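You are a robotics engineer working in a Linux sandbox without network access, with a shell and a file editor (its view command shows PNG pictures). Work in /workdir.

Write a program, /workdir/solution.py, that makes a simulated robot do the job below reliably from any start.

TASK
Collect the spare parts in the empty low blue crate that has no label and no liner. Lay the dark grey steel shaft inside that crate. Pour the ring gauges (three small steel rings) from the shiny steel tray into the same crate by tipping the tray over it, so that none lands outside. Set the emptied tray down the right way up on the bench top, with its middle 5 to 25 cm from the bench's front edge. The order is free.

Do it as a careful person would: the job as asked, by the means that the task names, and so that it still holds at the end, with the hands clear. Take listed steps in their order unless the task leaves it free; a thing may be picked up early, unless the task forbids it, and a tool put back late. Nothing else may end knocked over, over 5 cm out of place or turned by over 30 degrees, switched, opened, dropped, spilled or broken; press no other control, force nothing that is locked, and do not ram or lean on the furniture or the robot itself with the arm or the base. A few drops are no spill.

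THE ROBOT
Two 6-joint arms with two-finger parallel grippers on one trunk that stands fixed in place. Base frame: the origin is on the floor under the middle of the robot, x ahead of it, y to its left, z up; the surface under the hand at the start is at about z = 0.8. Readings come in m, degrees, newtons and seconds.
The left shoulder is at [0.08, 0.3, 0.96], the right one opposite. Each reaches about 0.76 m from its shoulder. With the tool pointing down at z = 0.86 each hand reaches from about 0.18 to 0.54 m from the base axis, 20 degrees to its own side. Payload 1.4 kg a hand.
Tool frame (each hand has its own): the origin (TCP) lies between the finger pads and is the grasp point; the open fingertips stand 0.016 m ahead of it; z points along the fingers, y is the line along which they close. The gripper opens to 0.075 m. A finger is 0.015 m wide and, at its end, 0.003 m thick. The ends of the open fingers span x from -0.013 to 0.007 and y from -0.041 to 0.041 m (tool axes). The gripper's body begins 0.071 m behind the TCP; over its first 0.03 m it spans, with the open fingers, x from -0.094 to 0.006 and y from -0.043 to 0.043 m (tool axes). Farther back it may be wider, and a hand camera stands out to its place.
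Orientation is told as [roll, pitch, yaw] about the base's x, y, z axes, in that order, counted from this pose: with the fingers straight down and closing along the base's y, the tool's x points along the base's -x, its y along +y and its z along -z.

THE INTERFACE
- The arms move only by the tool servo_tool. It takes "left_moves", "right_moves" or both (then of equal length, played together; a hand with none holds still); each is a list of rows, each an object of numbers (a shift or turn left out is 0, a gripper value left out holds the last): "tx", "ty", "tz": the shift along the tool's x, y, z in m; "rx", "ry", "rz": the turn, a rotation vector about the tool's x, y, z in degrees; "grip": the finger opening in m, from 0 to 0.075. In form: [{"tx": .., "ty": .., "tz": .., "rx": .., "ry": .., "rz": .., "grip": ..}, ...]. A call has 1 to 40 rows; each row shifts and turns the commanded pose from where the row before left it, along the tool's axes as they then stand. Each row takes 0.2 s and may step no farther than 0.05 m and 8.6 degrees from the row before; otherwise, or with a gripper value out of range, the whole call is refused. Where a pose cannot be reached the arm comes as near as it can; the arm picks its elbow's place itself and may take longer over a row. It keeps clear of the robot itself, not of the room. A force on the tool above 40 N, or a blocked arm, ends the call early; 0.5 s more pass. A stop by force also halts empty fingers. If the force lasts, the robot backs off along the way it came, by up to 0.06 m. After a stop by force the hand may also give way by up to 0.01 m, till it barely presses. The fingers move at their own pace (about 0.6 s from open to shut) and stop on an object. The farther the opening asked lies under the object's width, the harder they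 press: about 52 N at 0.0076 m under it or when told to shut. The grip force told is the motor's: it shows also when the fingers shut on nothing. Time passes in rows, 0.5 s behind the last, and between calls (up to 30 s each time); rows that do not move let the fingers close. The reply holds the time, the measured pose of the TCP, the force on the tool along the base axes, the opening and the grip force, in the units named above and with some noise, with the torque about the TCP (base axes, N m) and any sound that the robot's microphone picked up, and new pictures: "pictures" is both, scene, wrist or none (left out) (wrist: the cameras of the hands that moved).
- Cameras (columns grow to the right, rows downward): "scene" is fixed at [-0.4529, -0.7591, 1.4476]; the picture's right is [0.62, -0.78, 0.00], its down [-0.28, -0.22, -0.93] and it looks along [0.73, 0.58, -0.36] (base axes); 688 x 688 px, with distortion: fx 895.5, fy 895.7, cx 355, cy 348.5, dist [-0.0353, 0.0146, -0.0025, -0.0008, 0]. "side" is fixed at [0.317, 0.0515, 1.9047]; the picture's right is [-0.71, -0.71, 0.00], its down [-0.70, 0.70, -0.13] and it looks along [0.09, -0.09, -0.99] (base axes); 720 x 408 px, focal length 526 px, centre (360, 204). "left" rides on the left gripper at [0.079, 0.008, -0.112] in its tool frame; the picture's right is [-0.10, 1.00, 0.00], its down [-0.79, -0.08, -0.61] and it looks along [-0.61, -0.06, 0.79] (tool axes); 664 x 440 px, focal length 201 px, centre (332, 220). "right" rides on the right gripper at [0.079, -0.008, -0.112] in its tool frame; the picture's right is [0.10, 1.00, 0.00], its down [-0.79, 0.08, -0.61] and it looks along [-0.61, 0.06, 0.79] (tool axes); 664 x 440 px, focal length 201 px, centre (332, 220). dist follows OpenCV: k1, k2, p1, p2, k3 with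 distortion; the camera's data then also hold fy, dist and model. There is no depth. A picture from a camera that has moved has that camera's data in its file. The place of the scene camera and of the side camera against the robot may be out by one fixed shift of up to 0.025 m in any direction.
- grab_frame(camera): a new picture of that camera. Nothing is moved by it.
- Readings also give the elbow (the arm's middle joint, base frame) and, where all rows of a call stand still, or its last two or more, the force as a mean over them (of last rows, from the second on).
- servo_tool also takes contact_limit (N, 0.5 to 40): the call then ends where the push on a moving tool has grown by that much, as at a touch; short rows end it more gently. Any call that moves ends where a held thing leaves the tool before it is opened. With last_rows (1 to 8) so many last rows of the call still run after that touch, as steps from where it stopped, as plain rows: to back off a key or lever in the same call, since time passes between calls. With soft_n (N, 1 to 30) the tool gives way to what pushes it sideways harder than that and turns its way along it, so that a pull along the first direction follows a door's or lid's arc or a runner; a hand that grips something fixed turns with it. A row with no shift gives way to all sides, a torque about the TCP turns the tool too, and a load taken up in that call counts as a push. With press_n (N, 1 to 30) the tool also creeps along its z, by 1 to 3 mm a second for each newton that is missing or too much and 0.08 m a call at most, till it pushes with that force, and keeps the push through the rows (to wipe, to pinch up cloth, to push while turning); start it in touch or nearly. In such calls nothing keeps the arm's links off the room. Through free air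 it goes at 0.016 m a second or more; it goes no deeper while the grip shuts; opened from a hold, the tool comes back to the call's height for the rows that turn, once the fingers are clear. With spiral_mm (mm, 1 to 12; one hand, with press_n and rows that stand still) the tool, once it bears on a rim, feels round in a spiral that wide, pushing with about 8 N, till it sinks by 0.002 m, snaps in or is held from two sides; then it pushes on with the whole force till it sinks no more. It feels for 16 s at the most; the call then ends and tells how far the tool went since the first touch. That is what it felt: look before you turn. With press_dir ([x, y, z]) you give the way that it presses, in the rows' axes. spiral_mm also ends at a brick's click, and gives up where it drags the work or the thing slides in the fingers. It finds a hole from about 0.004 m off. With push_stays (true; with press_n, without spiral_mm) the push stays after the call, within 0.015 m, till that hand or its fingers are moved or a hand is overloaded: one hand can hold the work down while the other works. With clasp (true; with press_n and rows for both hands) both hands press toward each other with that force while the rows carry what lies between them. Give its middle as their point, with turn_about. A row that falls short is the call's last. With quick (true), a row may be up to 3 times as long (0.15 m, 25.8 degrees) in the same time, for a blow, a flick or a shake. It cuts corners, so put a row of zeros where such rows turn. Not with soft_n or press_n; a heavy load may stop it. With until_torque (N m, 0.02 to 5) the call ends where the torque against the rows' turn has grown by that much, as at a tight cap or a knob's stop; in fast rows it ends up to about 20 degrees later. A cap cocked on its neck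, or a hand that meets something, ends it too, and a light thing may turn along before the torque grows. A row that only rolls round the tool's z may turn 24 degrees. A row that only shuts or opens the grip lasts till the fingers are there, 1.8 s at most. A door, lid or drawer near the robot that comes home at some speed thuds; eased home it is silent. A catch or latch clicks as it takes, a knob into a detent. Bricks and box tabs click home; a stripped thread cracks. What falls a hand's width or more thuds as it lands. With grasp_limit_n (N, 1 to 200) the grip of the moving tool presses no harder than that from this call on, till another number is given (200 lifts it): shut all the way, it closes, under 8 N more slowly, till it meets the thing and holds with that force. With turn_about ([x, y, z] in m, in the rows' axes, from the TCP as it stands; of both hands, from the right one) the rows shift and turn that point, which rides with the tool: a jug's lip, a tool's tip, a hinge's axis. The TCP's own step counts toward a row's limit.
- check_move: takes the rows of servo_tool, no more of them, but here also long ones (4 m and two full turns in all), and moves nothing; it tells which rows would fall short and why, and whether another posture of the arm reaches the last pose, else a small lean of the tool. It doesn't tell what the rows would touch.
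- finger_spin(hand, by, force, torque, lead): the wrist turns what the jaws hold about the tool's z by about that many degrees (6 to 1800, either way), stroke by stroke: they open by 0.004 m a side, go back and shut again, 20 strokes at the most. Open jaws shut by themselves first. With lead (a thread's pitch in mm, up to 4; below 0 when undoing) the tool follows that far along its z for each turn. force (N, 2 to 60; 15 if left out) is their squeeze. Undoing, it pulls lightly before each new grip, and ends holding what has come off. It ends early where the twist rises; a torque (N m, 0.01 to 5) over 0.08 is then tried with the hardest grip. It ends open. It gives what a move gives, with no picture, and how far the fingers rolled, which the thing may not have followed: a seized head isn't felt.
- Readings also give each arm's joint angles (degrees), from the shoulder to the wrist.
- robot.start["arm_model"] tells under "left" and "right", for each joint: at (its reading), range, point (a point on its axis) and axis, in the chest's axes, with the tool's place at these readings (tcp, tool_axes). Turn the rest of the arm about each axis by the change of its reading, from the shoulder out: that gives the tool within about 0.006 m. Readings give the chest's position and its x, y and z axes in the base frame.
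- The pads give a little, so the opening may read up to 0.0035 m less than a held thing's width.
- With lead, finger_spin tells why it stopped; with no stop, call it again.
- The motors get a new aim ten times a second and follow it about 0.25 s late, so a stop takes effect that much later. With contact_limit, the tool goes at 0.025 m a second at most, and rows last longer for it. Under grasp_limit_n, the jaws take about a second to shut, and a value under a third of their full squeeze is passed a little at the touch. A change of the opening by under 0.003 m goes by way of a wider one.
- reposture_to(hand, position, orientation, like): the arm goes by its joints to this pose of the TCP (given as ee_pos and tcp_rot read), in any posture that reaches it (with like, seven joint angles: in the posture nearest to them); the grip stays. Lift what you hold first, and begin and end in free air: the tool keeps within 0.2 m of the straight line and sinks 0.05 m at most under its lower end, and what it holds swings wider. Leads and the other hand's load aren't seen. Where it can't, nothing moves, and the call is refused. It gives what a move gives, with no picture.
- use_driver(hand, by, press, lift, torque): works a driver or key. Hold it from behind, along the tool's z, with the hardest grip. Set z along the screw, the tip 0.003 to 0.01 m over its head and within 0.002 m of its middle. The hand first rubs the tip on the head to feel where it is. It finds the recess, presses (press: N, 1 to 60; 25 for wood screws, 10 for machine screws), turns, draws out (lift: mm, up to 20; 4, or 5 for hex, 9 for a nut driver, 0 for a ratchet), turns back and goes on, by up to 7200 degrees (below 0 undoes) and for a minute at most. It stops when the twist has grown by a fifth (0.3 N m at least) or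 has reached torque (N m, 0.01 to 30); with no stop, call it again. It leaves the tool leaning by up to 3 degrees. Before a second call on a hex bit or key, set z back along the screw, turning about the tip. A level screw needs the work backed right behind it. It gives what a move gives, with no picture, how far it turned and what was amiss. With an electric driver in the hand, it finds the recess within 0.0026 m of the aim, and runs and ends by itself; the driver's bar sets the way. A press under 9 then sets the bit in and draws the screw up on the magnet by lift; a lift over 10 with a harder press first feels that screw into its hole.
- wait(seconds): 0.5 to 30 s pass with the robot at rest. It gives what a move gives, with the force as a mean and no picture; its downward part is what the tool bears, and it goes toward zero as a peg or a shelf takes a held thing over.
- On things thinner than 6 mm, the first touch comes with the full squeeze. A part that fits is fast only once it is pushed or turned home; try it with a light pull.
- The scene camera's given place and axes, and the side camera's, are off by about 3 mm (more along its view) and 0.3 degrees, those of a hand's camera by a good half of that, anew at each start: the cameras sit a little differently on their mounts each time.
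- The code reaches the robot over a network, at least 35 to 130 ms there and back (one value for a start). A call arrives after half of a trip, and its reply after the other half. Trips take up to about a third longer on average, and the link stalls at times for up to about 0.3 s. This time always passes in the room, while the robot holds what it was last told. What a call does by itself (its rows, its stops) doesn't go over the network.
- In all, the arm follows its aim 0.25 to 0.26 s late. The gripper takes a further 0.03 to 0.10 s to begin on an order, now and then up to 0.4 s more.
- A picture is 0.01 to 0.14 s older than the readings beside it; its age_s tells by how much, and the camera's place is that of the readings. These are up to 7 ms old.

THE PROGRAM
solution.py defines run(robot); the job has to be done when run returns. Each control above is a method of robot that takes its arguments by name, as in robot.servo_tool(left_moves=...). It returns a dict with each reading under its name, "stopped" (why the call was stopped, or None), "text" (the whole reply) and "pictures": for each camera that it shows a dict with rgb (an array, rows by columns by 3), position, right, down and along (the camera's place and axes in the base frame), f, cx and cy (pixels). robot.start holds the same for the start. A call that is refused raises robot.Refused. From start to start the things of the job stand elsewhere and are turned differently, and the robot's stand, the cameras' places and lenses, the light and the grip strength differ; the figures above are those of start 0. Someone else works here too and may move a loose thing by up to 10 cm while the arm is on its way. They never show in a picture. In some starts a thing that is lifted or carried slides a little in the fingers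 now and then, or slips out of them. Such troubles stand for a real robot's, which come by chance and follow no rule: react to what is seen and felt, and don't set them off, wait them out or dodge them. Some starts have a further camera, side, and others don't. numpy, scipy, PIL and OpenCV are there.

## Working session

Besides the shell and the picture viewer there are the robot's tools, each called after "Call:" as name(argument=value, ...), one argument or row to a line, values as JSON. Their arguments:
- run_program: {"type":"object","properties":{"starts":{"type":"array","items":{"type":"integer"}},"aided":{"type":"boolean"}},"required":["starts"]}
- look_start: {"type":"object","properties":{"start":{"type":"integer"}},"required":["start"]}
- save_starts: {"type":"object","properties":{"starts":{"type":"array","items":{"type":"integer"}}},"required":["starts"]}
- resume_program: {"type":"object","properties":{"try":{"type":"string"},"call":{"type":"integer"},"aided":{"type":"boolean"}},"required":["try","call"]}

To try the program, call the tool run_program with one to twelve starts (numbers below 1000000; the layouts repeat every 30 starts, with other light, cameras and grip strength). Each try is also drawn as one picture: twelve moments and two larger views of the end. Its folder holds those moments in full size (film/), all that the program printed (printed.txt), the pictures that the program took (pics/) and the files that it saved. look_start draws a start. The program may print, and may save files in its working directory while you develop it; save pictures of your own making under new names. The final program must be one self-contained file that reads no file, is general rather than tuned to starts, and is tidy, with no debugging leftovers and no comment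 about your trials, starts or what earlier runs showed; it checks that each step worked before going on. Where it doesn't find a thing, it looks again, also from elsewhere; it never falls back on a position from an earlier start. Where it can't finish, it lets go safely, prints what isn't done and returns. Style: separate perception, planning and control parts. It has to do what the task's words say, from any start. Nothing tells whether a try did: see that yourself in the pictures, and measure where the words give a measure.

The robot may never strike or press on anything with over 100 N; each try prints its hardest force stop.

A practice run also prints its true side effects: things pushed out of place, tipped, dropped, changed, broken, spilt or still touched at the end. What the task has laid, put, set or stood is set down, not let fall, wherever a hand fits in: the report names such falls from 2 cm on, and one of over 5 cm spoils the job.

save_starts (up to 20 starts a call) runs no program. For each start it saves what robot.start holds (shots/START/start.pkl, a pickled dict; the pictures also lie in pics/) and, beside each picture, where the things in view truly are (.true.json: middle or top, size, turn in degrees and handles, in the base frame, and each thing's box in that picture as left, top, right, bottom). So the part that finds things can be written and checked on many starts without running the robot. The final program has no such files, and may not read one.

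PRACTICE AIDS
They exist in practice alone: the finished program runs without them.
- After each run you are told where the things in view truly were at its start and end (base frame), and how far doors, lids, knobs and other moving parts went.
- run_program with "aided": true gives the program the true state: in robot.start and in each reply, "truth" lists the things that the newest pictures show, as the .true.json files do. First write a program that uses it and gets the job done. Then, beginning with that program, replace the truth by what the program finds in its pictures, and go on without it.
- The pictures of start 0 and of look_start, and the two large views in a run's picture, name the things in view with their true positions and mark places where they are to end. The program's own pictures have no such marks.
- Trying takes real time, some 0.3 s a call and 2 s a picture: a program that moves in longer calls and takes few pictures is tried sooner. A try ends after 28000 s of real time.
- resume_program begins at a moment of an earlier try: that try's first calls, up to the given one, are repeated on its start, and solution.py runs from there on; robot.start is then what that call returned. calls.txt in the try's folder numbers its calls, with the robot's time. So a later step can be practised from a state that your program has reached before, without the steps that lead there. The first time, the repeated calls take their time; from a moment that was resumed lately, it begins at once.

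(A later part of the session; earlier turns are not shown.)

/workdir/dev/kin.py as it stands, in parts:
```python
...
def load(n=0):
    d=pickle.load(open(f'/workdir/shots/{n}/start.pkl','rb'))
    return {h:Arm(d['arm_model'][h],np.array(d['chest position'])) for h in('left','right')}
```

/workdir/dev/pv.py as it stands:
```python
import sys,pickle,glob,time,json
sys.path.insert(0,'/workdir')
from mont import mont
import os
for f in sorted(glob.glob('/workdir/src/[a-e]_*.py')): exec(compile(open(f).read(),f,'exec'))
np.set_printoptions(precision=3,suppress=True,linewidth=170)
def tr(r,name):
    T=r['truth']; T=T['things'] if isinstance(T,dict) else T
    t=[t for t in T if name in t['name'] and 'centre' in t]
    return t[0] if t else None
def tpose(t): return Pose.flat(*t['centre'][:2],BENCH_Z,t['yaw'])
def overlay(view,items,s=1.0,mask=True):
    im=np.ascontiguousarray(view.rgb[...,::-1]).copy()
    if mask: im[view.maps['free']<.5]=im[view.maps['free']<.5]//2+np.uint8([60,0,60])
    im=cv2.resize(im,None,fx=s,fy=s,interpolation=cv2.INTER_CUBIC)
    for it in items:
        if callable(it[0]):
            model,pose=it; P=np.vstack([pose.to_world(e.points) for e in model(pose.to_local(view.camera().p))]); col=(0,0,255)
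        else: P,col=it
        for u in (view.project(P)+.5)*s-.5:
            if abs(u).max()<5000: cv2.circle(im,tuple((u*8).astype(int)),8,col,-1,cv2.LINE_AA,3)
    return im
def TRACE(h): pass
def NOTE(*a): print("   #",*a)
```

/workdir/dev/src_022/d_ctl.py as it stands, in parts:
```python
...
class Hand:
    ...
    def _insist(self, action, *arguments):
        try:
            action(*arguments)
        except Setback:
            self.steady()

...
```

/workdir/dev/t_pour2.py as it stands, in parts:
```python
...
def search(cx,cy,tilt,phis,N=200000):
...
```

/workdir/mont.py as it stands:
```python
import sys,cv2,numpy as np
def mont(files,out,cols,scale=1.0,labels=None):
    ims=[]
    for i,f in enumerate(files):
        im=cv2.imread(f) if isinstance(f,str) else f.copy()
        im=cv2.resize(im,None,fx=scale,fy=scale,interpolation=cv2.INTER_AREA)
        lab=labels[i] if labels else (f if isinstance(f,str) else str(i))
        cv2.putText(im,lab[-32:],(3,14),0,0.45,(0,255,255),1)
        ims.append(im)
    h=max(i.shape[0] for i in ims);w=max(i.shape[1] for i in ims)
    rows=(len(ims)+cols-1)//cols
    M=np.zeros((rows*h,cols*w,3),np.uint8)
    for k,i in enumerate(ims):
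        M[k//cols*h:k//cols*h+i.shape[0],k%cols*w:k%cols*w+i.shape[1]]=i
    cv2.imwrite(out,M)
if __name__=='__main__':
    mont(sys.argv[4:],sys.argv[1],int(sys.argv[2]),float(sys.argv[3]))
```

View /workdir/runs/023_start180/film.png

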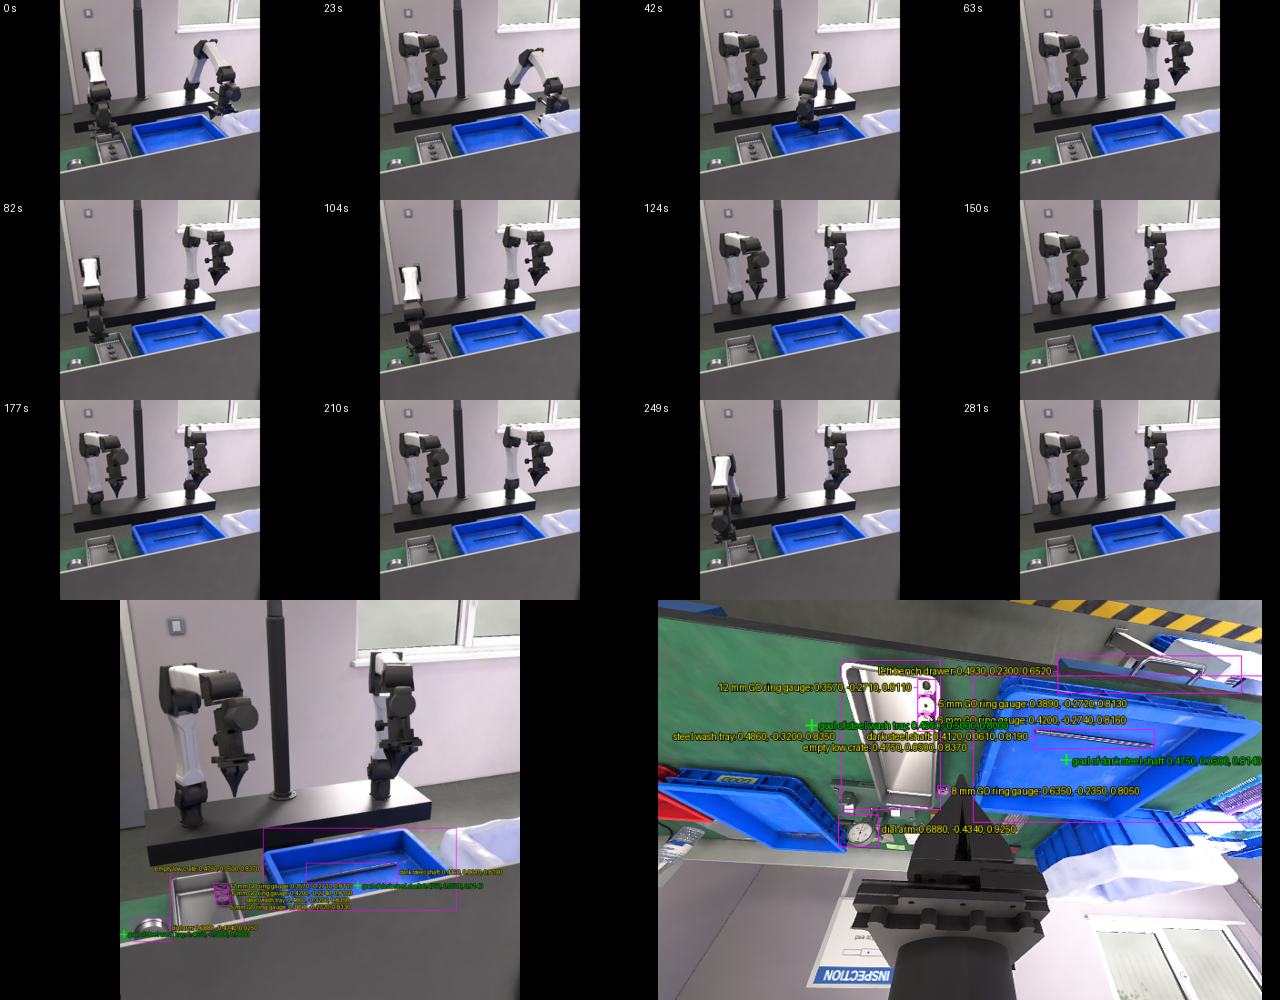

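```bash
cd /workdir; for d in runs/0[0-2]*; do if [ -s $d/printed.txt ]; then n=$(grep -c -i 'setback' $d/printed.txt); [ $n -gt 0 ] && echo "$d: $(grep -i 'setback\|not done' $d/printed.txt | cut -c1-90 | sed 's/Setback: //' | tr '\n' '|')"; fi; done; echo; ls runs | wc -l; grep -h -B3 'lost what it held' runs/*/trace.txt | grep -v ' l p=.*op=0.0 ' | cut -c1-150
```

```text
runs/009_start101: the right hand stopped: stopped in row 2 (right hand): the arm was blocked; the c|
runs/009_start91: the left hand stopped: stopped in row 2 (left hand): the arm was blocked (forearm|the left hand stopped: stopped in row 4 (left hand): the arm was blocked (forearm|
runs/009_start98: the right hand has lost what it held.|the left hand stopped: stopped in row 1 (right hand): the held thing left the too|
runs/013_start121: the right hand has lost what it held.|the right hand has lost what it held.|
runs/013_start126: the fingers missed the shaft.|the fingers missed the shaft.|the fingers missed the shaft.|the fingers missed the shaft.|Not done: the shaft is not laid in the crate.|
runs/013_start131: the right hand has lost what it held.|
runs/013_start134: something holds up the right hand.|
runs/013_start138: the tray has gone.|the tray has gone.|the tray has gone.|the tray has gone.|the tray has gone.|the tray has gone.|the tray has gone.|the tray has gone.|Not done: only 0 of the 3 rings show in the crate; the tray is not set down by the bench's|
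runs/014_start121:     raise Setback(f"a move of the {self.side} hand ended badly ({trouble})")|<run_path>.a move of the right hand ended badly (stopped in row 1 (right hand): t|
runs/015_start133: the tray has gone.|
runs/016_start124: the left hand has lost what it held.|
runs/016_start125: the left hand has lost what it held.|
runs/016_start127: the left hand has lost what it held.|
runs/016_start128: the left hand has lost what it held.|
runs/016_start129: the left hand has lost what it held.|a move of the left hand ended badly (out of reach).|a move of the left hand ended badly (out of reach).|
runs/017_start164: the right hand has lost what it held.|Not done: only 2 of the 3 poured rings can be made out in the crate.|
runs/018_start151: the tray has gone.|
runs/018_start154: the tray has gone.|
runs/019_start160: the right hand has lost what it held.|the right hand has lost what it held.|the right hand has lost what it held.|
runs/019_start161: the right hand has lost what it held.|
runs/019_start162: the right hand has lost what it held.|
runs/019_start165: the right hand has lost what it held.|
runs/019_start166: the right hand has lost what it held.|a move of the right hand ended badly (out of reach).|a move of the right hand ended badly (out of reach).|a move of the right hand ended badly (out of reach).|a move of the right hand ended badly (out of reach).|a move of the right hand ended badly (out of reach).|Not done: the rings are not all poured from the tray; the tray is not set down by the benc|
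runs/022_start29: the right hand comes to rest too high.|
runs/023_start170: a move of the right hand ended badly (stopped in row 5 (right hand): the force on|a move of the right hand ended badly (stopped in row 4 (right hand): the arm was |the right hand has lost what it held.|the tray has gone.|the tray has gone.|the tray has gone.|Not done: the rings are not all poured from the tray.|
runs/023_start177: the right hand has lost what it held.|the right hand has lost what it held.|
runs/023_start180: the right hand has lost what it held.|the right hand has lost what it held.|the tray has gone.|the tray has gone.|the tray has gone.|the tray has gone.|the tray has gone.|the tray has gone.|Not done: the rings are not all poured from the tray; the tray is not set down by the benc|

101
t=64.5 r p=[ 0.442 -0.386  0.837] z=[-0.24 -0.01 -0.97] lag=[  3  -3 -16] F=[0.6, 0.8, -6.1] op=0.0027 q=[-10, 58, 55, 82, 93, -10]  
t=65.9 r p=[ 0.439 -0.387  0.873] z=[-0.19 -0.01 -0.98] lag=[  6  -5 -20] F=[11.8, -1.4, -4.7] op=0.0027 q=[-10, 52, 57, 83, 92, -11]  
t=67.3 r p=[ 0.428 -0.381  0.935] z=[-0.06  0.02 -1.  ] lag=[ 3 -2 -3] F=[10.9, -2.6, 2.9] op=0.0 q=[-11, 39, 63, 83, 90, -12]  
# SETBACK in take_tray the right hand has lost what it held
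--
t=78.2 r p=[ 0.435 -0.386  0.835] z=[-0.22 -0.02 -0.98] lag=[  2  -3 -14] F=[-3.6, 1.0, -6.6] op=0.0026 q=[-11, 54, 63, 75, 92, -12]  
# miss loaded 21
t=79.6 r p=[ 0.434 -0.383  0.888] z=[-0.13  0.   -0.99] lag=[ 4 -4 -3] F=[6.1, -1.6, -0.4] op=0.0 q=[-11, 45, 65, 77, 90, -13]  
# SETBACK in take_tray the right hand has lost what it held
--
t=107.8 r p=[ 0.435 -0.399  0.871] z=[-0.15 -0.02 -0.99] lag=[  4  -5 -17] F=[8.3, -1.8, -5.2] op=0.003 q=[-13, 48, 65, 76, 92, -15]  
t=109.4 r p=[ 0.424 -0.398  0.92 ] z=[-0.05 -0.   -1.  ] lag=[  1  -6 -15] F=[7.1, -0.9, -5.0] op=0.003 q=[-14, 37, 70, 76, 89, -16]  
t=110.8 r p=[ 0.422 -0.392  0.97 ] z=[ 0.11  0.03 -0.99] lag=[ 2 -1 -3] F=[4.9, -0.9, 1.8] op=0.0 q=[-14, 27, 73, 74, 86, -17]  
# SETBACK in take_tray the right hand has lost what it held
--
# miss loaded 20
t=76.7 r p=[ 0.483 -0.381  0.866] z=[-0.11 -0.01 -0.99] lag=[  1  -3 -22] F=[15.4, -2.8, -4.4] op=0.0028 q=[-10, 56, 49, 79, 91, -9]  
t=78.3 r p=[ 0.48  -0.38   0.937] z=[ 0.06  0.02 -1.  ] lag=[ 1 -3 -3] F=[5.2, 0.5, 0.7] op=0.0 q=[-11, 43, 56, 76, 87, -10]  
# SETBACK in take_tray the right hand has lost what it held
--
# TEST DROP left [0.455 0.297 0.915]
t=35.1 l p=[0.456 0.298 0.918] z=[ 0.03 -0.09 -1.  ] lag=[-1  1 -9] F=[0.6, -0.3, -2.5] op=0.0001 q=[-3, 41, 63, 77, 84, 10]  heard: thud
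t=35.9 l p=[0.456 0.298 0.918] z=[ 0.03 -0.09 -1.  ] lag=[-1  1 -9] F=[0.8, -0.3, -2.1] op=0.0001 q=[-3, 41, 63, 77, 84, 10]  
# SETBACK in take_shaft the left hand has lost what it held
# SETBACK in lay_shaft the left hand has lost what it held
--
# TEST DROP left [0.42  0.23  0.922]
# SETBACK in lay_shaft the left hand has lost what it held
--
# TEST DROP left [0.445 0.241 0.927]
# SETBACK in lay_shaft the left hand has lost what it held
--
# TEST DROP left [0.454 0.297 0.913]
t=35.5 l p=[0.456 0.297 0.918] z=[ 0.19  0.02 -0.98] lag=[-2  1 -6] F=[2.3, 0.2, -0.7] op=0.0001 q=[-1, 28, 83, 59, 88, 7]  heard: thud
t=36.3 l p=[0.456 0.297 0.918] z=[ 0.19  0.02 -0.98] lag=[-2  1 -6] F=[3.2, 0.8, -0.2] op=0.0001 q=[-1, 28, 83, 59, 88, 7]  
# SETBACK in take_shaft the left hand has lost what it held
# SETBACK in lay_shaft the left hand has lost what it held
--
# TEST DROP left [0.361 0.126 0.927]
# SETBACK in lay_shaft the left hand has lost what it held
--
t=84.0 r p=[ 0.438 -0.435  0.836] z=[-0.21 -0.01 -0.98] lag=[  3  -3 -15] F=[-5.2, 1.9, -5.2] op=0.0028 q=[-17, 58, 55, 79, 92, -14]  
# miss loaded 21
t=85.5 r p=[ 0.434 -0.433  0.89 ] z=[-0.13  0.   -0.99] lag=[ 5 -3 -2] F=[6.8, -2.4, 0.5] op=0.0 q=[-18, 49, 58, 81, 90, -15]  
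# SETBACK in take_tray the right hand has lost what it held
--
t=86.1 r p=[ 0.439 -0.387  0.838] z=[-0.22 -0.01 -0.98] lag=[  4  -3 -14] F=[-9.0, 2.5, -4.9] op=0.0026 q=[-11, 59, 53, 84, 92, -11]  
# miss loaded 19
t=87.4 r p=[ 0.431 -0.385  0.887] z=[-0.14  0.01 -0.99] lag=[ 3 -3 -4] F=[8.5, -2.1, 0.9] op=0.0 q=[-11, 49, 58, 85, 90, -11]  
# SETBACK in take_tray the right hand has lost what it held
--
t=123.3 r p=[ 0.433 -0.401  0.831] z=[-0.19 -0.   -0.98] lag=[  1  -2 -21] F=[-2.4, 1.1, -6.4] op=0.0027 q=[-12, 56, 59, 80, 92, -13]  
# miss loaded 25
t=124.7 r p=[ 0.429 -0.397  0.892] z=[-0.1  0.  -1. ] lag=[ 1  0 -6] F=[0.3, 0.0, -0.6] op=0.0 q=[-12, 46, 61, 82, 90, -13]  
# SETBACK in take_tray the right hand has lost what it held
--
# TEST DROP right [ 0.433 -0.409  0.876]
t=158.7 r p=[ 0.431 -0.406  0.889] z=[-0.07  0.   -1.  ] lag=[-2  0 -5] F=[2.5, -0.7, -0.3] op=0.0 q=[-13, 45, 64, 79, 90, -14]  
t=159.4 r p=[ 0.431 -0.406  0.889] z=[-0.07  0.   -1.  ] lag=[-2  0 -5] F=[3.5, -1.5, -1.2] op=0.0 q=[-13, 45, 64, 79, 90, -14]  
# SETBACK in take_tray the right hand has lost what it held
--
# TEST DROP right [ 0.47  -0.381  0.957]
t=95.0 r p=[ 0.471 -0.376  0.971] z=[ 0.18  0.02 -0.98] lag=[ 1  2 -5] F=[-1.3, 0.9, -2.3] op=0.0 q=[-12, 33, 64, 72, 85, -11]  heard: thud, thud
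t=95.8 r p=[ 0.471 -0.376  0.971] z=[ 0.18  0.02 -0.98] lag=[ 1  2 -5] F=[-1.8, 0.8, -1.8] op=0.0 q=[-12, 33, 64, 72, 85, -11]  
# SETBACK in take_tray the right hand has lost what it held
--
# TEST DROP right [ 0.42  -0.383  0.957]
t=97.5 r p=[ 0.419 -0.378  0.968] z=[ 0.1   0.02 -0.99] lag=[-1  0 -3] F=[-1.5, 0.6, -0.7] op=0.0001 q=[-13, 24, 78, 71, 87, -10]  heard: thud
t=98.3 r p=[ 0.419 -0.378  0.968] z=[ 0.1   0.02 -0.99] lag=[-1  0 -3] F=[-1.1, 0.5, -1.6] op=0.0001 q=[-13, 24, 78, 71, 87, -10]  
# SETBACK in take_tray the right hand has lost what it held
--
# TEST DROP right [ 0.416 -0.434  0.958]
t=92.0 r p=[ 0.418 -0.43   0.97 ] z=[ 0.22  0.01 -0.97] lag=[-1  1 -3] F=[1.7, -0.6, -0.8] op=0.0001 q=[-20, 23, 78, 67, 84, -18]  heard: thud, thud
t=92.8 r p=[ 0.418 -0.43   0.97 ] z=[ 0.22  0.01 -0.97] lag=[-1  1 -3] F=[-0.3, 0.0, -0.4] op=0.0001 q=[-20, 23, 78, 67, 84, -18]  
# SETBACK in take_tray the right hand has lost what it held
--
# TEST DROP right [ 0.451 -0.278  0.982]
t=99.0 r p=[ 0.456 -0.274  0.998] z=[ 0.33  0.05 -0.94] lag=[ 0 -2 -4] F=[0.1, -0.3, -0.4] op=0.0002 q=[3, 22, 74, 67, 87, -5]  
t=99.8 r p=[ 0.456 -0.274  0.998] z=[ 0.33  0.05 -0.94] lag=[ 0 -2 -4] F=[0.5, -1.0, -0.9] op=0.0002 q=[3, 22, 74, 67, 87, -5]  
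# SETBACK in tip_tray the right hand has lost what it held
--
t=192.1 r p=[ 0.486 -0.439  0.845] z=[-0.13 -0.01 -0.99] lag=[  2  -6 -10] F=[-3.7, 0.8, -5.4] op=0.0027 q=[-16, 62, 43, 77, 92, -13]  stops so far: 2
t=193.4 r p=[ 0.478 -0.437  0.867] z=[-0.1  -0.01 -1.  ] lag=[  1  -7 -20] F=[16.0, -4.4, -3.8] op=0.0027 q=[-17, 56, 49, 76, 91, -12]  stops so far: 
t=195.0 r p=[ 0.474 -0.428  0.934] z=[ 0.05  0.02 -1.  ] lag=[ 1  0 -5] F=[4.5, -1.8, -0.2] op=0.0001 q=[-17, 43, 55, 74, 87, -14]  stops so far: 2, t
# SETBACK in take_tray the right hand has lost what it held
--
t=81.4 r p=[ 0.434 -0.379  0.833] z=[-0.2  -0.   -0.98] lag=[  6  -1 -13] F=[-11.6, 1.6, -3.9] op=0.0029 q=[-10, 50, 70, 70, 91, -13]  
# miss loaded 23
t=82.8 r p=[ 0.428 -0.378  0.885] z=[-0.14  0.01 -0.99] lag=[ 0  1 -4] F=[12.0, -1.2, -0.1] op=0.0 q=[-11, 42, 71, 74, 90, -14]  
# SETBACK in take_tray the right hand has lost what it held
--
t=111.9 r p=[ 0.433 -0.383  0.835] z=[-0.24 -0.01 -0.97] lag=[  3  -3 -18] F=[-4.5, -1.1, -5.9] op=0.003 q=[-11, 54, 65, 74, 92, -14]  
# miss loaded 22
t=113.4 r p=[ 0.425 -0.381  0.892] z=[-0.17 -0.   -0.99] lag=[ 3 -3 -3] F=[8.6, -1.2, 0.6] op=0.0 q=[-11, 44, 68, 76, 91, -14]  
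# SETBACK in take_tray the right hand has lost what it held
--
t=76.3 r p=[ 0.433 -0.335  0.834] z=[-0.17 -0.02 -0.99] lag=[ -2  -2 -19] F=[1.3, 0.0, -6.7] op=0.0026 q=[-5, 48, 73, 68, 91, -4]  
# miss loaded 22
t=77.8 r p=[ 0.435 -0.331  0.892] z=[-0.06  0.01 -1.  ] lag=[ 1 -1 -3] F=[2.8, 0.1, 0.0] op=0.0 q=[-5, 39, 74, 71, 89, -5]  
# SETBACK in take_tray the right hand has lost what it held
--
t=112.3 r p=[ 0.437 -0.338  0.869] z=[-0.06 -0.01 -1.  ] lag=[  1  -4 -18] F=[9.3, 0.6, -5.3] op=0.0028 q=[-5, 41, 76, 67, 90, -7]  
t=114.0 r p=[ 0.431 -0.338  0.92 ] z=[ 0.06 -0.   -1.  ] lag=[  0  -5 -16] F=[10.4, 0.1, -4.5] op=0.0028 q=[-6, 30, 79, 67, 89, -8]  
t=115.4 r p=[ 0.425 -0.333  0.962] z=[ 0.19  0.03 -0.98] lag=[ -2  -1 -11] F=[2.5, 1.1, -1.9] op=0.0005 q=[-6, 20, 84, 65, 86, -8]  
# SETBACK in take_tray the right hand has lost what it held
```

```bash
cd /workdir; for d in runs/01[5-9]* runs/02*; do [ -f $d/trace.txt ] && python3 - $d <<'E'
import sys,re
L=open(sys.argv[1]+'/trace.txt').read().split('\n')
for i,l in enumerate(L):
    if l.startswith('# crate [') and any('turn_in_hand' in x for x in L[i-3:i]):
        rs=[x for x in L[i-4:i+8] if ' r p=' in x][-5:]
        k=[j for j in range(i,min(i+8,len(L))) if ' r p=' in L[j]][:3]
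        b=[x for x in L[:i] if ' r p=' in x][-1]
        f=lambda x:(re.search(r'lag=\[(.*?)\]',x).group(1).split(),re.search(r'q=\[(.*?)\]',x).group(1).replace(' ',''))
        print(sys.argv[1][5:],*[f"{int(round(sum(int(a)**2 for a in f(x)[0])**.5)):4d} {f(x)[1]:22s}" for x in [b]+[L[j] for j in k]])
E
done
```

```text
015_start120   31 30,42,45,58,89,0         44 31,45,45,42,88,-1        65 31,43,58,20,88,-1        29 31,42,45,37,88,0      
015_start123   28 32,42,44,59,91,-2        42 32,45,44,43,91,-2        63 32,42,59,19,91,-2        29 32,42,45,38,90,-1     
015_start126   26 32,44,43,62,94,2         40 32,48,41,47,93,1         59 32,43,57,23,94,1         28 32,45,41,43,92,2      
015_start132   26 26,47,38,65,90,2         38 26,47,42,47,89,2         59 26,37,67,20,89,2         24 26,44,42,44,89,3      
015_start133   28 23,42,45,60,88,3         47 23,36,61,38,87,4         55 23,18,92,10,87,4         25 23,30,65,31,86,4      
015_start134   28 30,43,42,62,88,2         41 30,46,41,47,87,2         63 30,41,60,20,87,2         29 30,43,42,42,87,3      
015_start135   34 30,43,44,56,89,2         44 30,49,39,41,88,1         66 30,42,61,15,89,1         30 31,45,42,36,88,2      
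015_start138   27 34,44,44,61,91,1         36 34,48,40,46,90,0         61 34,35,73,16,90,0         31 33,46,41,41,89,1      
016_start124   28 34,43,44,58,87,-1        41 34,48,40,44,87,-1        48 34,49,44,25,86,-1        38 34,47,42,38,85,0      
016_start125   29 23,46,39,58,92,2         54 23,42,53,36,92,2         60 23,26,84,8,92,1          28 23,38,54,31,91,2      
016_start125   16 22,42,43,64,91,1         26 22,44,44,48,91,1         40 22,31,72,20,90,0         25 21,42,45,46,90,1      
016_start125   20 22,41,45,64,91,0         26 22,45,41,50,90,0         40 22,32,71,21,90,0         25 22,42,44,46,90,1      
016_start127   26 26,43,43,62,90,-1        38 26,46,42,46,90,-1        57 26,37,66,20,90,-1        27 26,43,43,41,89,-1     
016_start128   28 26,40,47,61,90,0         42 26,44,45,46,90,0         59 26,35,68,20,90,0         29 26,41,46,42,89,0      
016_start129   29 24,45,39,63,89,2         46 24,29,71,34,89,2         54 24,14,97,9,89,2          29 24,25,73,29,89,3      
017_start150   29 38,45,42,55,89,0         44 38,46,44,38,89,0         57 38,53,41,23,88,0         60 38,49,42,34,88,1      
017_start153   28 32,44,40,64,91,-2        38 32,48,38,48,91,-2        61 32,43,56,23,91,-2        27 32,45,38,44,90,-2     
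017_start155   33 32,46,39,56,91,1         41 32,47,42,39,91,1         61 32,38,69,10,91,1         31 32,43,46,32,91,2      
017_start159   29 29,43,43,62,90,1         44 29,43,48,43,90,2         56 29,25,82,14,89,1         28 29,39,50,38,89,2      
017_start163   23 28,43,41,64,88,2         33 28,44,43,47,89,2         55 28,29,78,17,88,2         25 27,43,43,42,88,3      
017_start164   30 25,43,43,62,88,2         43 26,46,41,47,88,2         61 26,36,66,20,87,2         27 26,43,42,42,87,2      
017_start167   29 31,44,42,57,90,-2        40 31,50,37,43,90,-2        65 31,41,63,15,90,-2        29 31,44,42,36,90,-1     
017_start168   29 42,44,44,54,91,1         41 42,49,39,40,91,1         72 42,50,50,17,90,1         28 42,46,40,35,90,2      
018_start151   28 31,43,42,61,89,-2        37 31,47,39,46,88,-2        60 30,44,56,23,88,-2        29 30,43,42,41,88,-2     
018_start152   33 24,43,45,57,89,1         45 24,48,40,42,89,1         60 24,48,50,20,88,1         30 24,44,44,36,88,1      
018_start154   31 30,46,40,59,86,-1        41 30,48,39,43,86,-1        63 30,44,58,18,86,-1        29 30,43,44,36,85,0      
018_start156   26 32,44,41,67,93,1         38 32,44,45,50,93,0         44 32,45,49,31,93,0         39 32,44,46,45,93,1      
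018_start157   30 32,45,40,60,90,-1        32 31,45,39,60,90,-1        32 31,45,39,60,90,-1        40 31,46,43,42,90,-1     
018_start157   32 31,45,39,60,90,-1        40 31,46,43,42,90,-1        63 31,43,59,18,90,-1        29 31,43,45,38,89,0      
018_start158   27 29,42,44,62,90,0         33 27,42,44,64,90,0         32 27,42,44,64,90,0         38 26,42,44,50,90,0      
018_start158   32 27,42,44,64,90,0         38 26,42,44,50,90,0         60 26,40,59,28,89,0         27 26,41,44,46,89,0      
019_start160   29 26,42,43,65,90,-1        41 26,45,41,49,90,0         60 26,35,68,21,90,-1        27 26,42,42,44,89,-1     
019_start161   32 27,44,43,57,88,-1        41 27,48,41,40,87,-1        56 27,52,42,24,87,-1        44 27,49,38,38,86,0      
019_start162   24 26,42,43,65,90,2         39 26,46,42,49,89,2         58 26,36,65,24,89,2         27 26,41,45,44,88,3      
019_start165   28 21,45,38,64,89,0         43 21,45,43,48,89,1         56 22,28,79,16,89,1         27 22,40,47,41,88,1      
021_start121   27 26,44,42,62,89,-2        39 26,47,41,46,88,-2        59 26,37,66,20,88,-2        27 26,44,42,41,88,-2     
023_start170   36 28,48,37,54,89,1         55 28,47,45,33,89,1        105 28,48,54,17,89,-1     
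023_start171   27 23,41,44,66,89,2         47 23,39,53,46,89,2         52 23,19,87,18,88,1         28 23,34,56,41,88,2      
023_start172   41 29,45,44,48,92,-3        54 29,50,41,32,91,-3        73 29,49,53,10,91,-4        34 29,48,41,28,91,-3     
023_start173   28 27,42,43,65,91,0         36 27,46,39,51,91,0         62 27,38,64,23,90,0         26 27,44,39,47,90,0      
023_start174   27 26,43,41,64,89,-1        37 26,46,40,49,89,-1        55 26,35,68,20,88,-1        26 26,44,41,45,88,-1     
023_start175   32 29,46,39,56,91,3         44 29,46,44,38,91,3         52 29,49,47,20,90,3         49 29,48,43,34,90,3      
023_start176   29 34,45,39,62,93,0         38 34,45,44,44,92,-1        60 34,33,73,16,93,-1        27 34,42,46,39,92,0      
023_start177   28 26,43,43,61,89,-4        37 26,47,40,47,88,-4        59 26,37,66,19,88,-4        27 26,44,42,41,88,-3     
023_start178   29 26,44,42,65,90,1         36 26,48,40,49,90,1         55 26,37,67,22,90,1         28 26,45,41,45,88,2      
023_start179   28 22,44,40,65,90,-2        33 22,46,40,48,90,-2        55 22,27,81,16,90,-2        26 22,43,42,44,90,-2     
023_start29   28 22,45,39,66,91,-2        48 22,44,47,46,91,-2        57 22,28,77,18,91,-2        28 22,40,47,41,90,-2     
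```

```bash
cd /workdir/dev; cat > s39.py <<'E'
import pickle,glob,re,os,numpy as np
rows=[]
for d in sorted(glob.glob('/workdir/runs/0[0-2]*')):
    if not os.path.exists(d+'/log.pkl') or not os.path.exists(d+'/trace.txt') or int(d.split('/')[-1][:3])<9: continue
    try: L=pickle.load(open(d+'/log.pkl','rb'))
    except Exception as e: print(d,e); continue
    g=[]
    for it in L:
        r=[x for x in it if isinstance(x,dict) and 'right_opening' in x]
        if r and r[0]['right_opening']<0.005: g.append((r[0]['right_gripper_force'],r[0]['left_gripper_force']))
    T=open(d+'/trace.txt').read().split('\n')
    slips=sum(1 for i,l in enumerate(T) if 'SETBACK in take_tray' in l and 'lost' in l and not any('TEST' in x for x in T[i-4:i]))
    turns=[float(l.split()[-1]) for l in T if l.startswith('# turn_in_hand')]
    if g: rows.append((np.median([a for a,b in g]),d.split('/')[-1],slips,turns))
for r in sorted(rows): print(round(r[0],1),*r[1:])
E
python3 s39.py
```

```text
33.7 013_start122 0 [1.0, 1.0, 1.0, 1.0]
36.7 009_start90 0 []
37.1 016_start124 0 [0.0, 0.0, 0.0, 1.0]
38.6 009_start97 0 []
38.6 016_start127 0 [0.0, 0.0, 0.0, 0.0]
38.7 018_start157 0 [0.0, 0.0, 0.0, -1.0, -1.0]
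38.8 018_start152 0 [0.0, -1.0, 2.0, 2.0]
39.0 009_start92 0 []
39.2 009_start99 0 []
39.4 009_start100 0 []
39.6 023_start176 0 [0.0, -1.0, -1.0, 0.0]
39.8 017_start163 0 [0.0, -1.0, -1.0, 0.0]
39.9 009_start96 0 []
40.0 015_start120 0 [0.0, 0.0, 0.0, 0.0]
40.0 016_start129 0 [0.0, 0.0, 0.0, 0.0]
40.0 023_start178 0 [0.0, 0.0, 0.0, 0.0]
40.1 018_start154 0 [1.0, 1.0, 2.0, 5.0]
40.1 023_start180 2 []
40.2 015_start133 0 [0.0, 0.0, 0.0, 0.0]
40.3 017_start150 0 [1.0, 1.0, 5.0, 5.0]
40.4 009_start94 0 []
40.4 017_start167 0 [1.0, 1.0, 1.0, 1.0]
40.5 015_start138 0 [0.0, 0.0, -2.0, -2.0]
40.6 018_start156 0 [0.0, 0.0, -4.0, 0.0, 0.0]
40.6 023_start173 0 [-1.0, -1.0, -1.0, 0.0]
40.7 013_start138 0 []
40.7 023_start175 0 [0.0, 0.0, 0.0, 0.0]
40.8 013_start126 0 [0.0, 0.0, 0.0, 1.0]
40.8 017_start168 0 [1.0, 1.0, 1.0, 1.0]
40.9 015_start126 0 [1.0, 1.0, 1.0, 1.0]
40.9 019_start162 0 [0.0, 0.0, 1.0, 1.0]
41.0 015_start132 0 [0.0, 0.0, 0.0, 8.0, 8.0]
41.5 023_start177 2 [1.0, 0.0, 1.0, 2.0]
41.7 017_start159 0 [0.0, 0.0, 1.0, 4.0]
41.7 019_start160 2 [0.0, 1.0, 1.0, 4.0]
42.2 013_start134 0 [0.0, 0.0, 0.0, 0.0]
42.2 015_start134 0 [0.0, 0.0, 0.0, 1.0]
42.5 017_start164 1 [0.0, 0.0, 0.0, 1.0]
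42.6 009_start91 0 []
42.6 017_start155 0 [0.0, 0.0, 0.0, 1.0]
42.8 023_start172 0 [3.0, 2.0, 4.0, 12.0, 12.0]
43.0 023_start171 0 [0.0, -2.0, -2.0, -1.0]
43.1 009_start101 0 []
43.1 019_start161 0 [1.0, 1.0, 1.0, 1.0]
43.2 009_start95 0 []
43.2 016_start125 0 [0.0, 0.0, 0.0, 0.0, 0.0, 0.0, 0.0, 0.0, 0.0, 0.0, 0.0, 0.0]
43.2 009_start93 0 []
43.2 013_start131 1 [0.0, 0.0, 0.0, 3.0]
44.3 018_start151 0 [0.0, 0.0, 0.0, 0.0]
44.3 013_start121 2 [1.0, 0.0, 0.0, 3.0]
44.4 015_start123 0 [0.0, 0.0, 0.0, 0.0]
44.5 019_start166 0 [1.0]
44.5 021_start121 0 [0.0, -1.0, -1.0, 2.0]
44.5 023_start29 0 [0.0, 0.0, 2.0, 4.0]
44.6 023_start170 1 [0.0, 0.0, -4.0, -3.0]
45.0 017_start153 0 [0.0, 0.0, 0.0, 0.0]
45.0 023_start179 0 [0.0, 0.0, 0.0, 0.0]
45.7 023_start174 0 [0.0, 0.0, 0.0, 0.0]
45.9 015_start135 0 [1.0, 1.0, 0.0, 1.0]
46.0 016_start128 0 [0.0, 0.0, 0.0, 0.0]
46.0 009_start98 1 []
46.0 019_start165 0 [0.0, 0.0, 0.0, 0.0]
46.0 018_start158 0 [0.0, -3.0, -3.0, -2.0, -2.0]
57.5 014_start121 0 [-1.0, -1.0, -1.0]
```

```bash
cd /workdir/dev; cat > s40.py <<'E'
from pv import *
ims=[]
for run in ('023_start170','023_start180'):
    L=pickle.load(open(f'/workdir/runs/{run}/log.pkl','rb'))
    for i,(n,b,r,st,S) in enumerate(L):
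        if n=='right': print(run,i,st,r['time_s'])
for run,ts in (('023_start170',(205.0,215.2,None)),('023_start180',(125.8,135.8,None))):
    L=pickle.load(open(f'/workdir/runs/{run}/log.pkl','rb'))
    sel=[x for x in L if x[0]=='right' and x[2]['time_s']>ts[0]-1][:4]
    ims+=[x[2]['pictures']['right']['rgb'][...,::-1] for x in (sel[0],sel[1],sel[3])]
cv2.imwrite('/tmp/a.png',np.hstack([np.vstack(ims[:3]),np.vstack(ims[3:])]))
E
PYTHONPATH=.:$PYTHONPATH python3 s40.py; awk '/^t=205/{f=1} f' ../runs/023_start170/trace.txt | grep '^#' | grep -v 'reposture\|recover' | cut -c1-140
```

```text
023_start170 1 survey 7.8
023_start170 3 lay_shaft 42.0
023_start170 5 survey 61.9
023_start170 6 take_tray 72.3
023_start170 8 survey 99.6
023_start170 9 take_tray 110.3
023_start170 10 tip_tray 124.3
023_start170 11 tip_tray 135.9
023_start170 14 survey 172.2
023_start170 15 take_tray 182.3
023_start170 17 survey 205.0
023_start170 18 take_tray 215.2
023_start170 20 survey 231.5
023_start170 21 take_tray 242.2
023_start170 23 survey 256.5
023_start170 24 take_tray 266.3
023_start170 26 survey 281.2
023_start170 27 take_tray 291.8
023_start170 28 take_tray 296.4
023_start170 29 set_tray_down 313.4
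023_start170 30 set_tray_down 320.7
023_start170 32 survey 337.8
023_start180 1 survey 8.0
023_start180 3 lay_shaft 38.8
023_start180 5 survey 56.0
023_start180 6 take_tray 66.5
023_start180 8 survey 89.6
023_start180 9 take_tray 99.6
023_start180 11 survey 125.8
023_start180 12 take_tray 135.8
023_start180 14 survey 151.5
023_start180 15 take_tray 162.2
023_start180 17 survey 177.3
023_start180 18 take_tray 187.6
023_start180 20 survey 202.7
023_start180 21 take_tray 213.1
023_start180 23 survey 228.3
023_start180 24 take_tray 238.7
023_start180 26 survey 254.2
023_start180 27 take_tray 265.3
023_start180 29 survey 280.6
# scene crate [ 0.514 -0.049  0.8  ]/-1.2 tray [ 0.544 -0.4    0.8  ]/-5.6 shaft [ 0.453 -0.001  0.819]/78.8 rings 0 False bias [array([1.4,
# >> take_tray
# tray_grasp ([ 0.544 -0.4    0.8  ]/-5.6,[ 0.508 -0.46   0.822]/174.4)
# crate confirmed [ 1.2  5.4 -0.8] [10.  1.  0.]
# tray None
# SETBACK in take_tray the tray has gone
# >> survey
# scene crate [ 0.512 -0.05   0.8  ]/-1.5 tray [ 0.538 -0.4    0.8  ]/-6.1 shaft [ 0.452 -0.001  0.819]/78.7 rings 0 False bias [array([1.6,
# >> take_tray
# tray_grasp ([ 0.538 -0.4    0.8  ]/-6.1,[ 0.502 -0.46   0.822]/173.9)
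# crate confirmed [ 1.3  5.3 -0.6] [12.  1. -0.]
# tray None
# SETBACK in take_tray the tray has gone
# >> survey
# scene crate [ 0.511 -0.051  0.8  ]/-1.9 tray [ 0.536 -0.402  0.8  ]/-6.5 shaft [ 0.45  -0.002  0.819]/78.4 rings 0 True bias [array([1.8, 
# >> take_tray
# tray_grasp ([ 0.536 -0.402  0.8  ]/-6.5,[ 0.499 -0.461  0.822]/173.5)
# crate confirmed [ 1.3  5.3 -0.2] [14.  1.  1.]
# tray None
# SETBACK in take_tray the tray has gone
# >> survey
# scene crate [ 0.51  -0.051  0.8  ]/-2.0 tray [ 0.534 -0.401  0.8  ]/-6.1 shaft [ 0.45  -0.002  0.819]/78.2 rings 0 False bias [array([1.8,
# >> take_tray
# tray_grasp ([ 0.534 -0.401  0.8  ]/-6.1,[ 0.497 -0.461  0.822]/173.9)
# crate confirmed [ 1.3  5.3 -0.1] [16.  0.  0.]
# tray [ 0.515 -0.388  0.8  ]/-3.4
# tray_grasp ([ 0.515 -0.388  0.8  ]/-3.4,[ 0.481 -0.449  0.823]/176.6)
# crate NOT confirmed [ 1.3  5.3 -0.1] [16.  0.  0.]
# tray [ 0.514 -0.386  0.8  ]/-3.0
# miss loaded 24
# miss loaded 26
# >> set_tray_down
# turn_in_hand -4.0
# tray_place [ 0.413 -0.465  0.823]/105.0 [ 0.482 -0.477  0.8  ]/-75.0
# turn_in_hand -3.0
# >> survey
# scene crate [ 0.507 -0.052  0.8  ]/-2.4 tray [ 0.466 -0.484  0.8  ]/-77.7 shaft [ 0.448 -0.002  0.819]/77.6 rings 0 True bias [array([1.8,
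```

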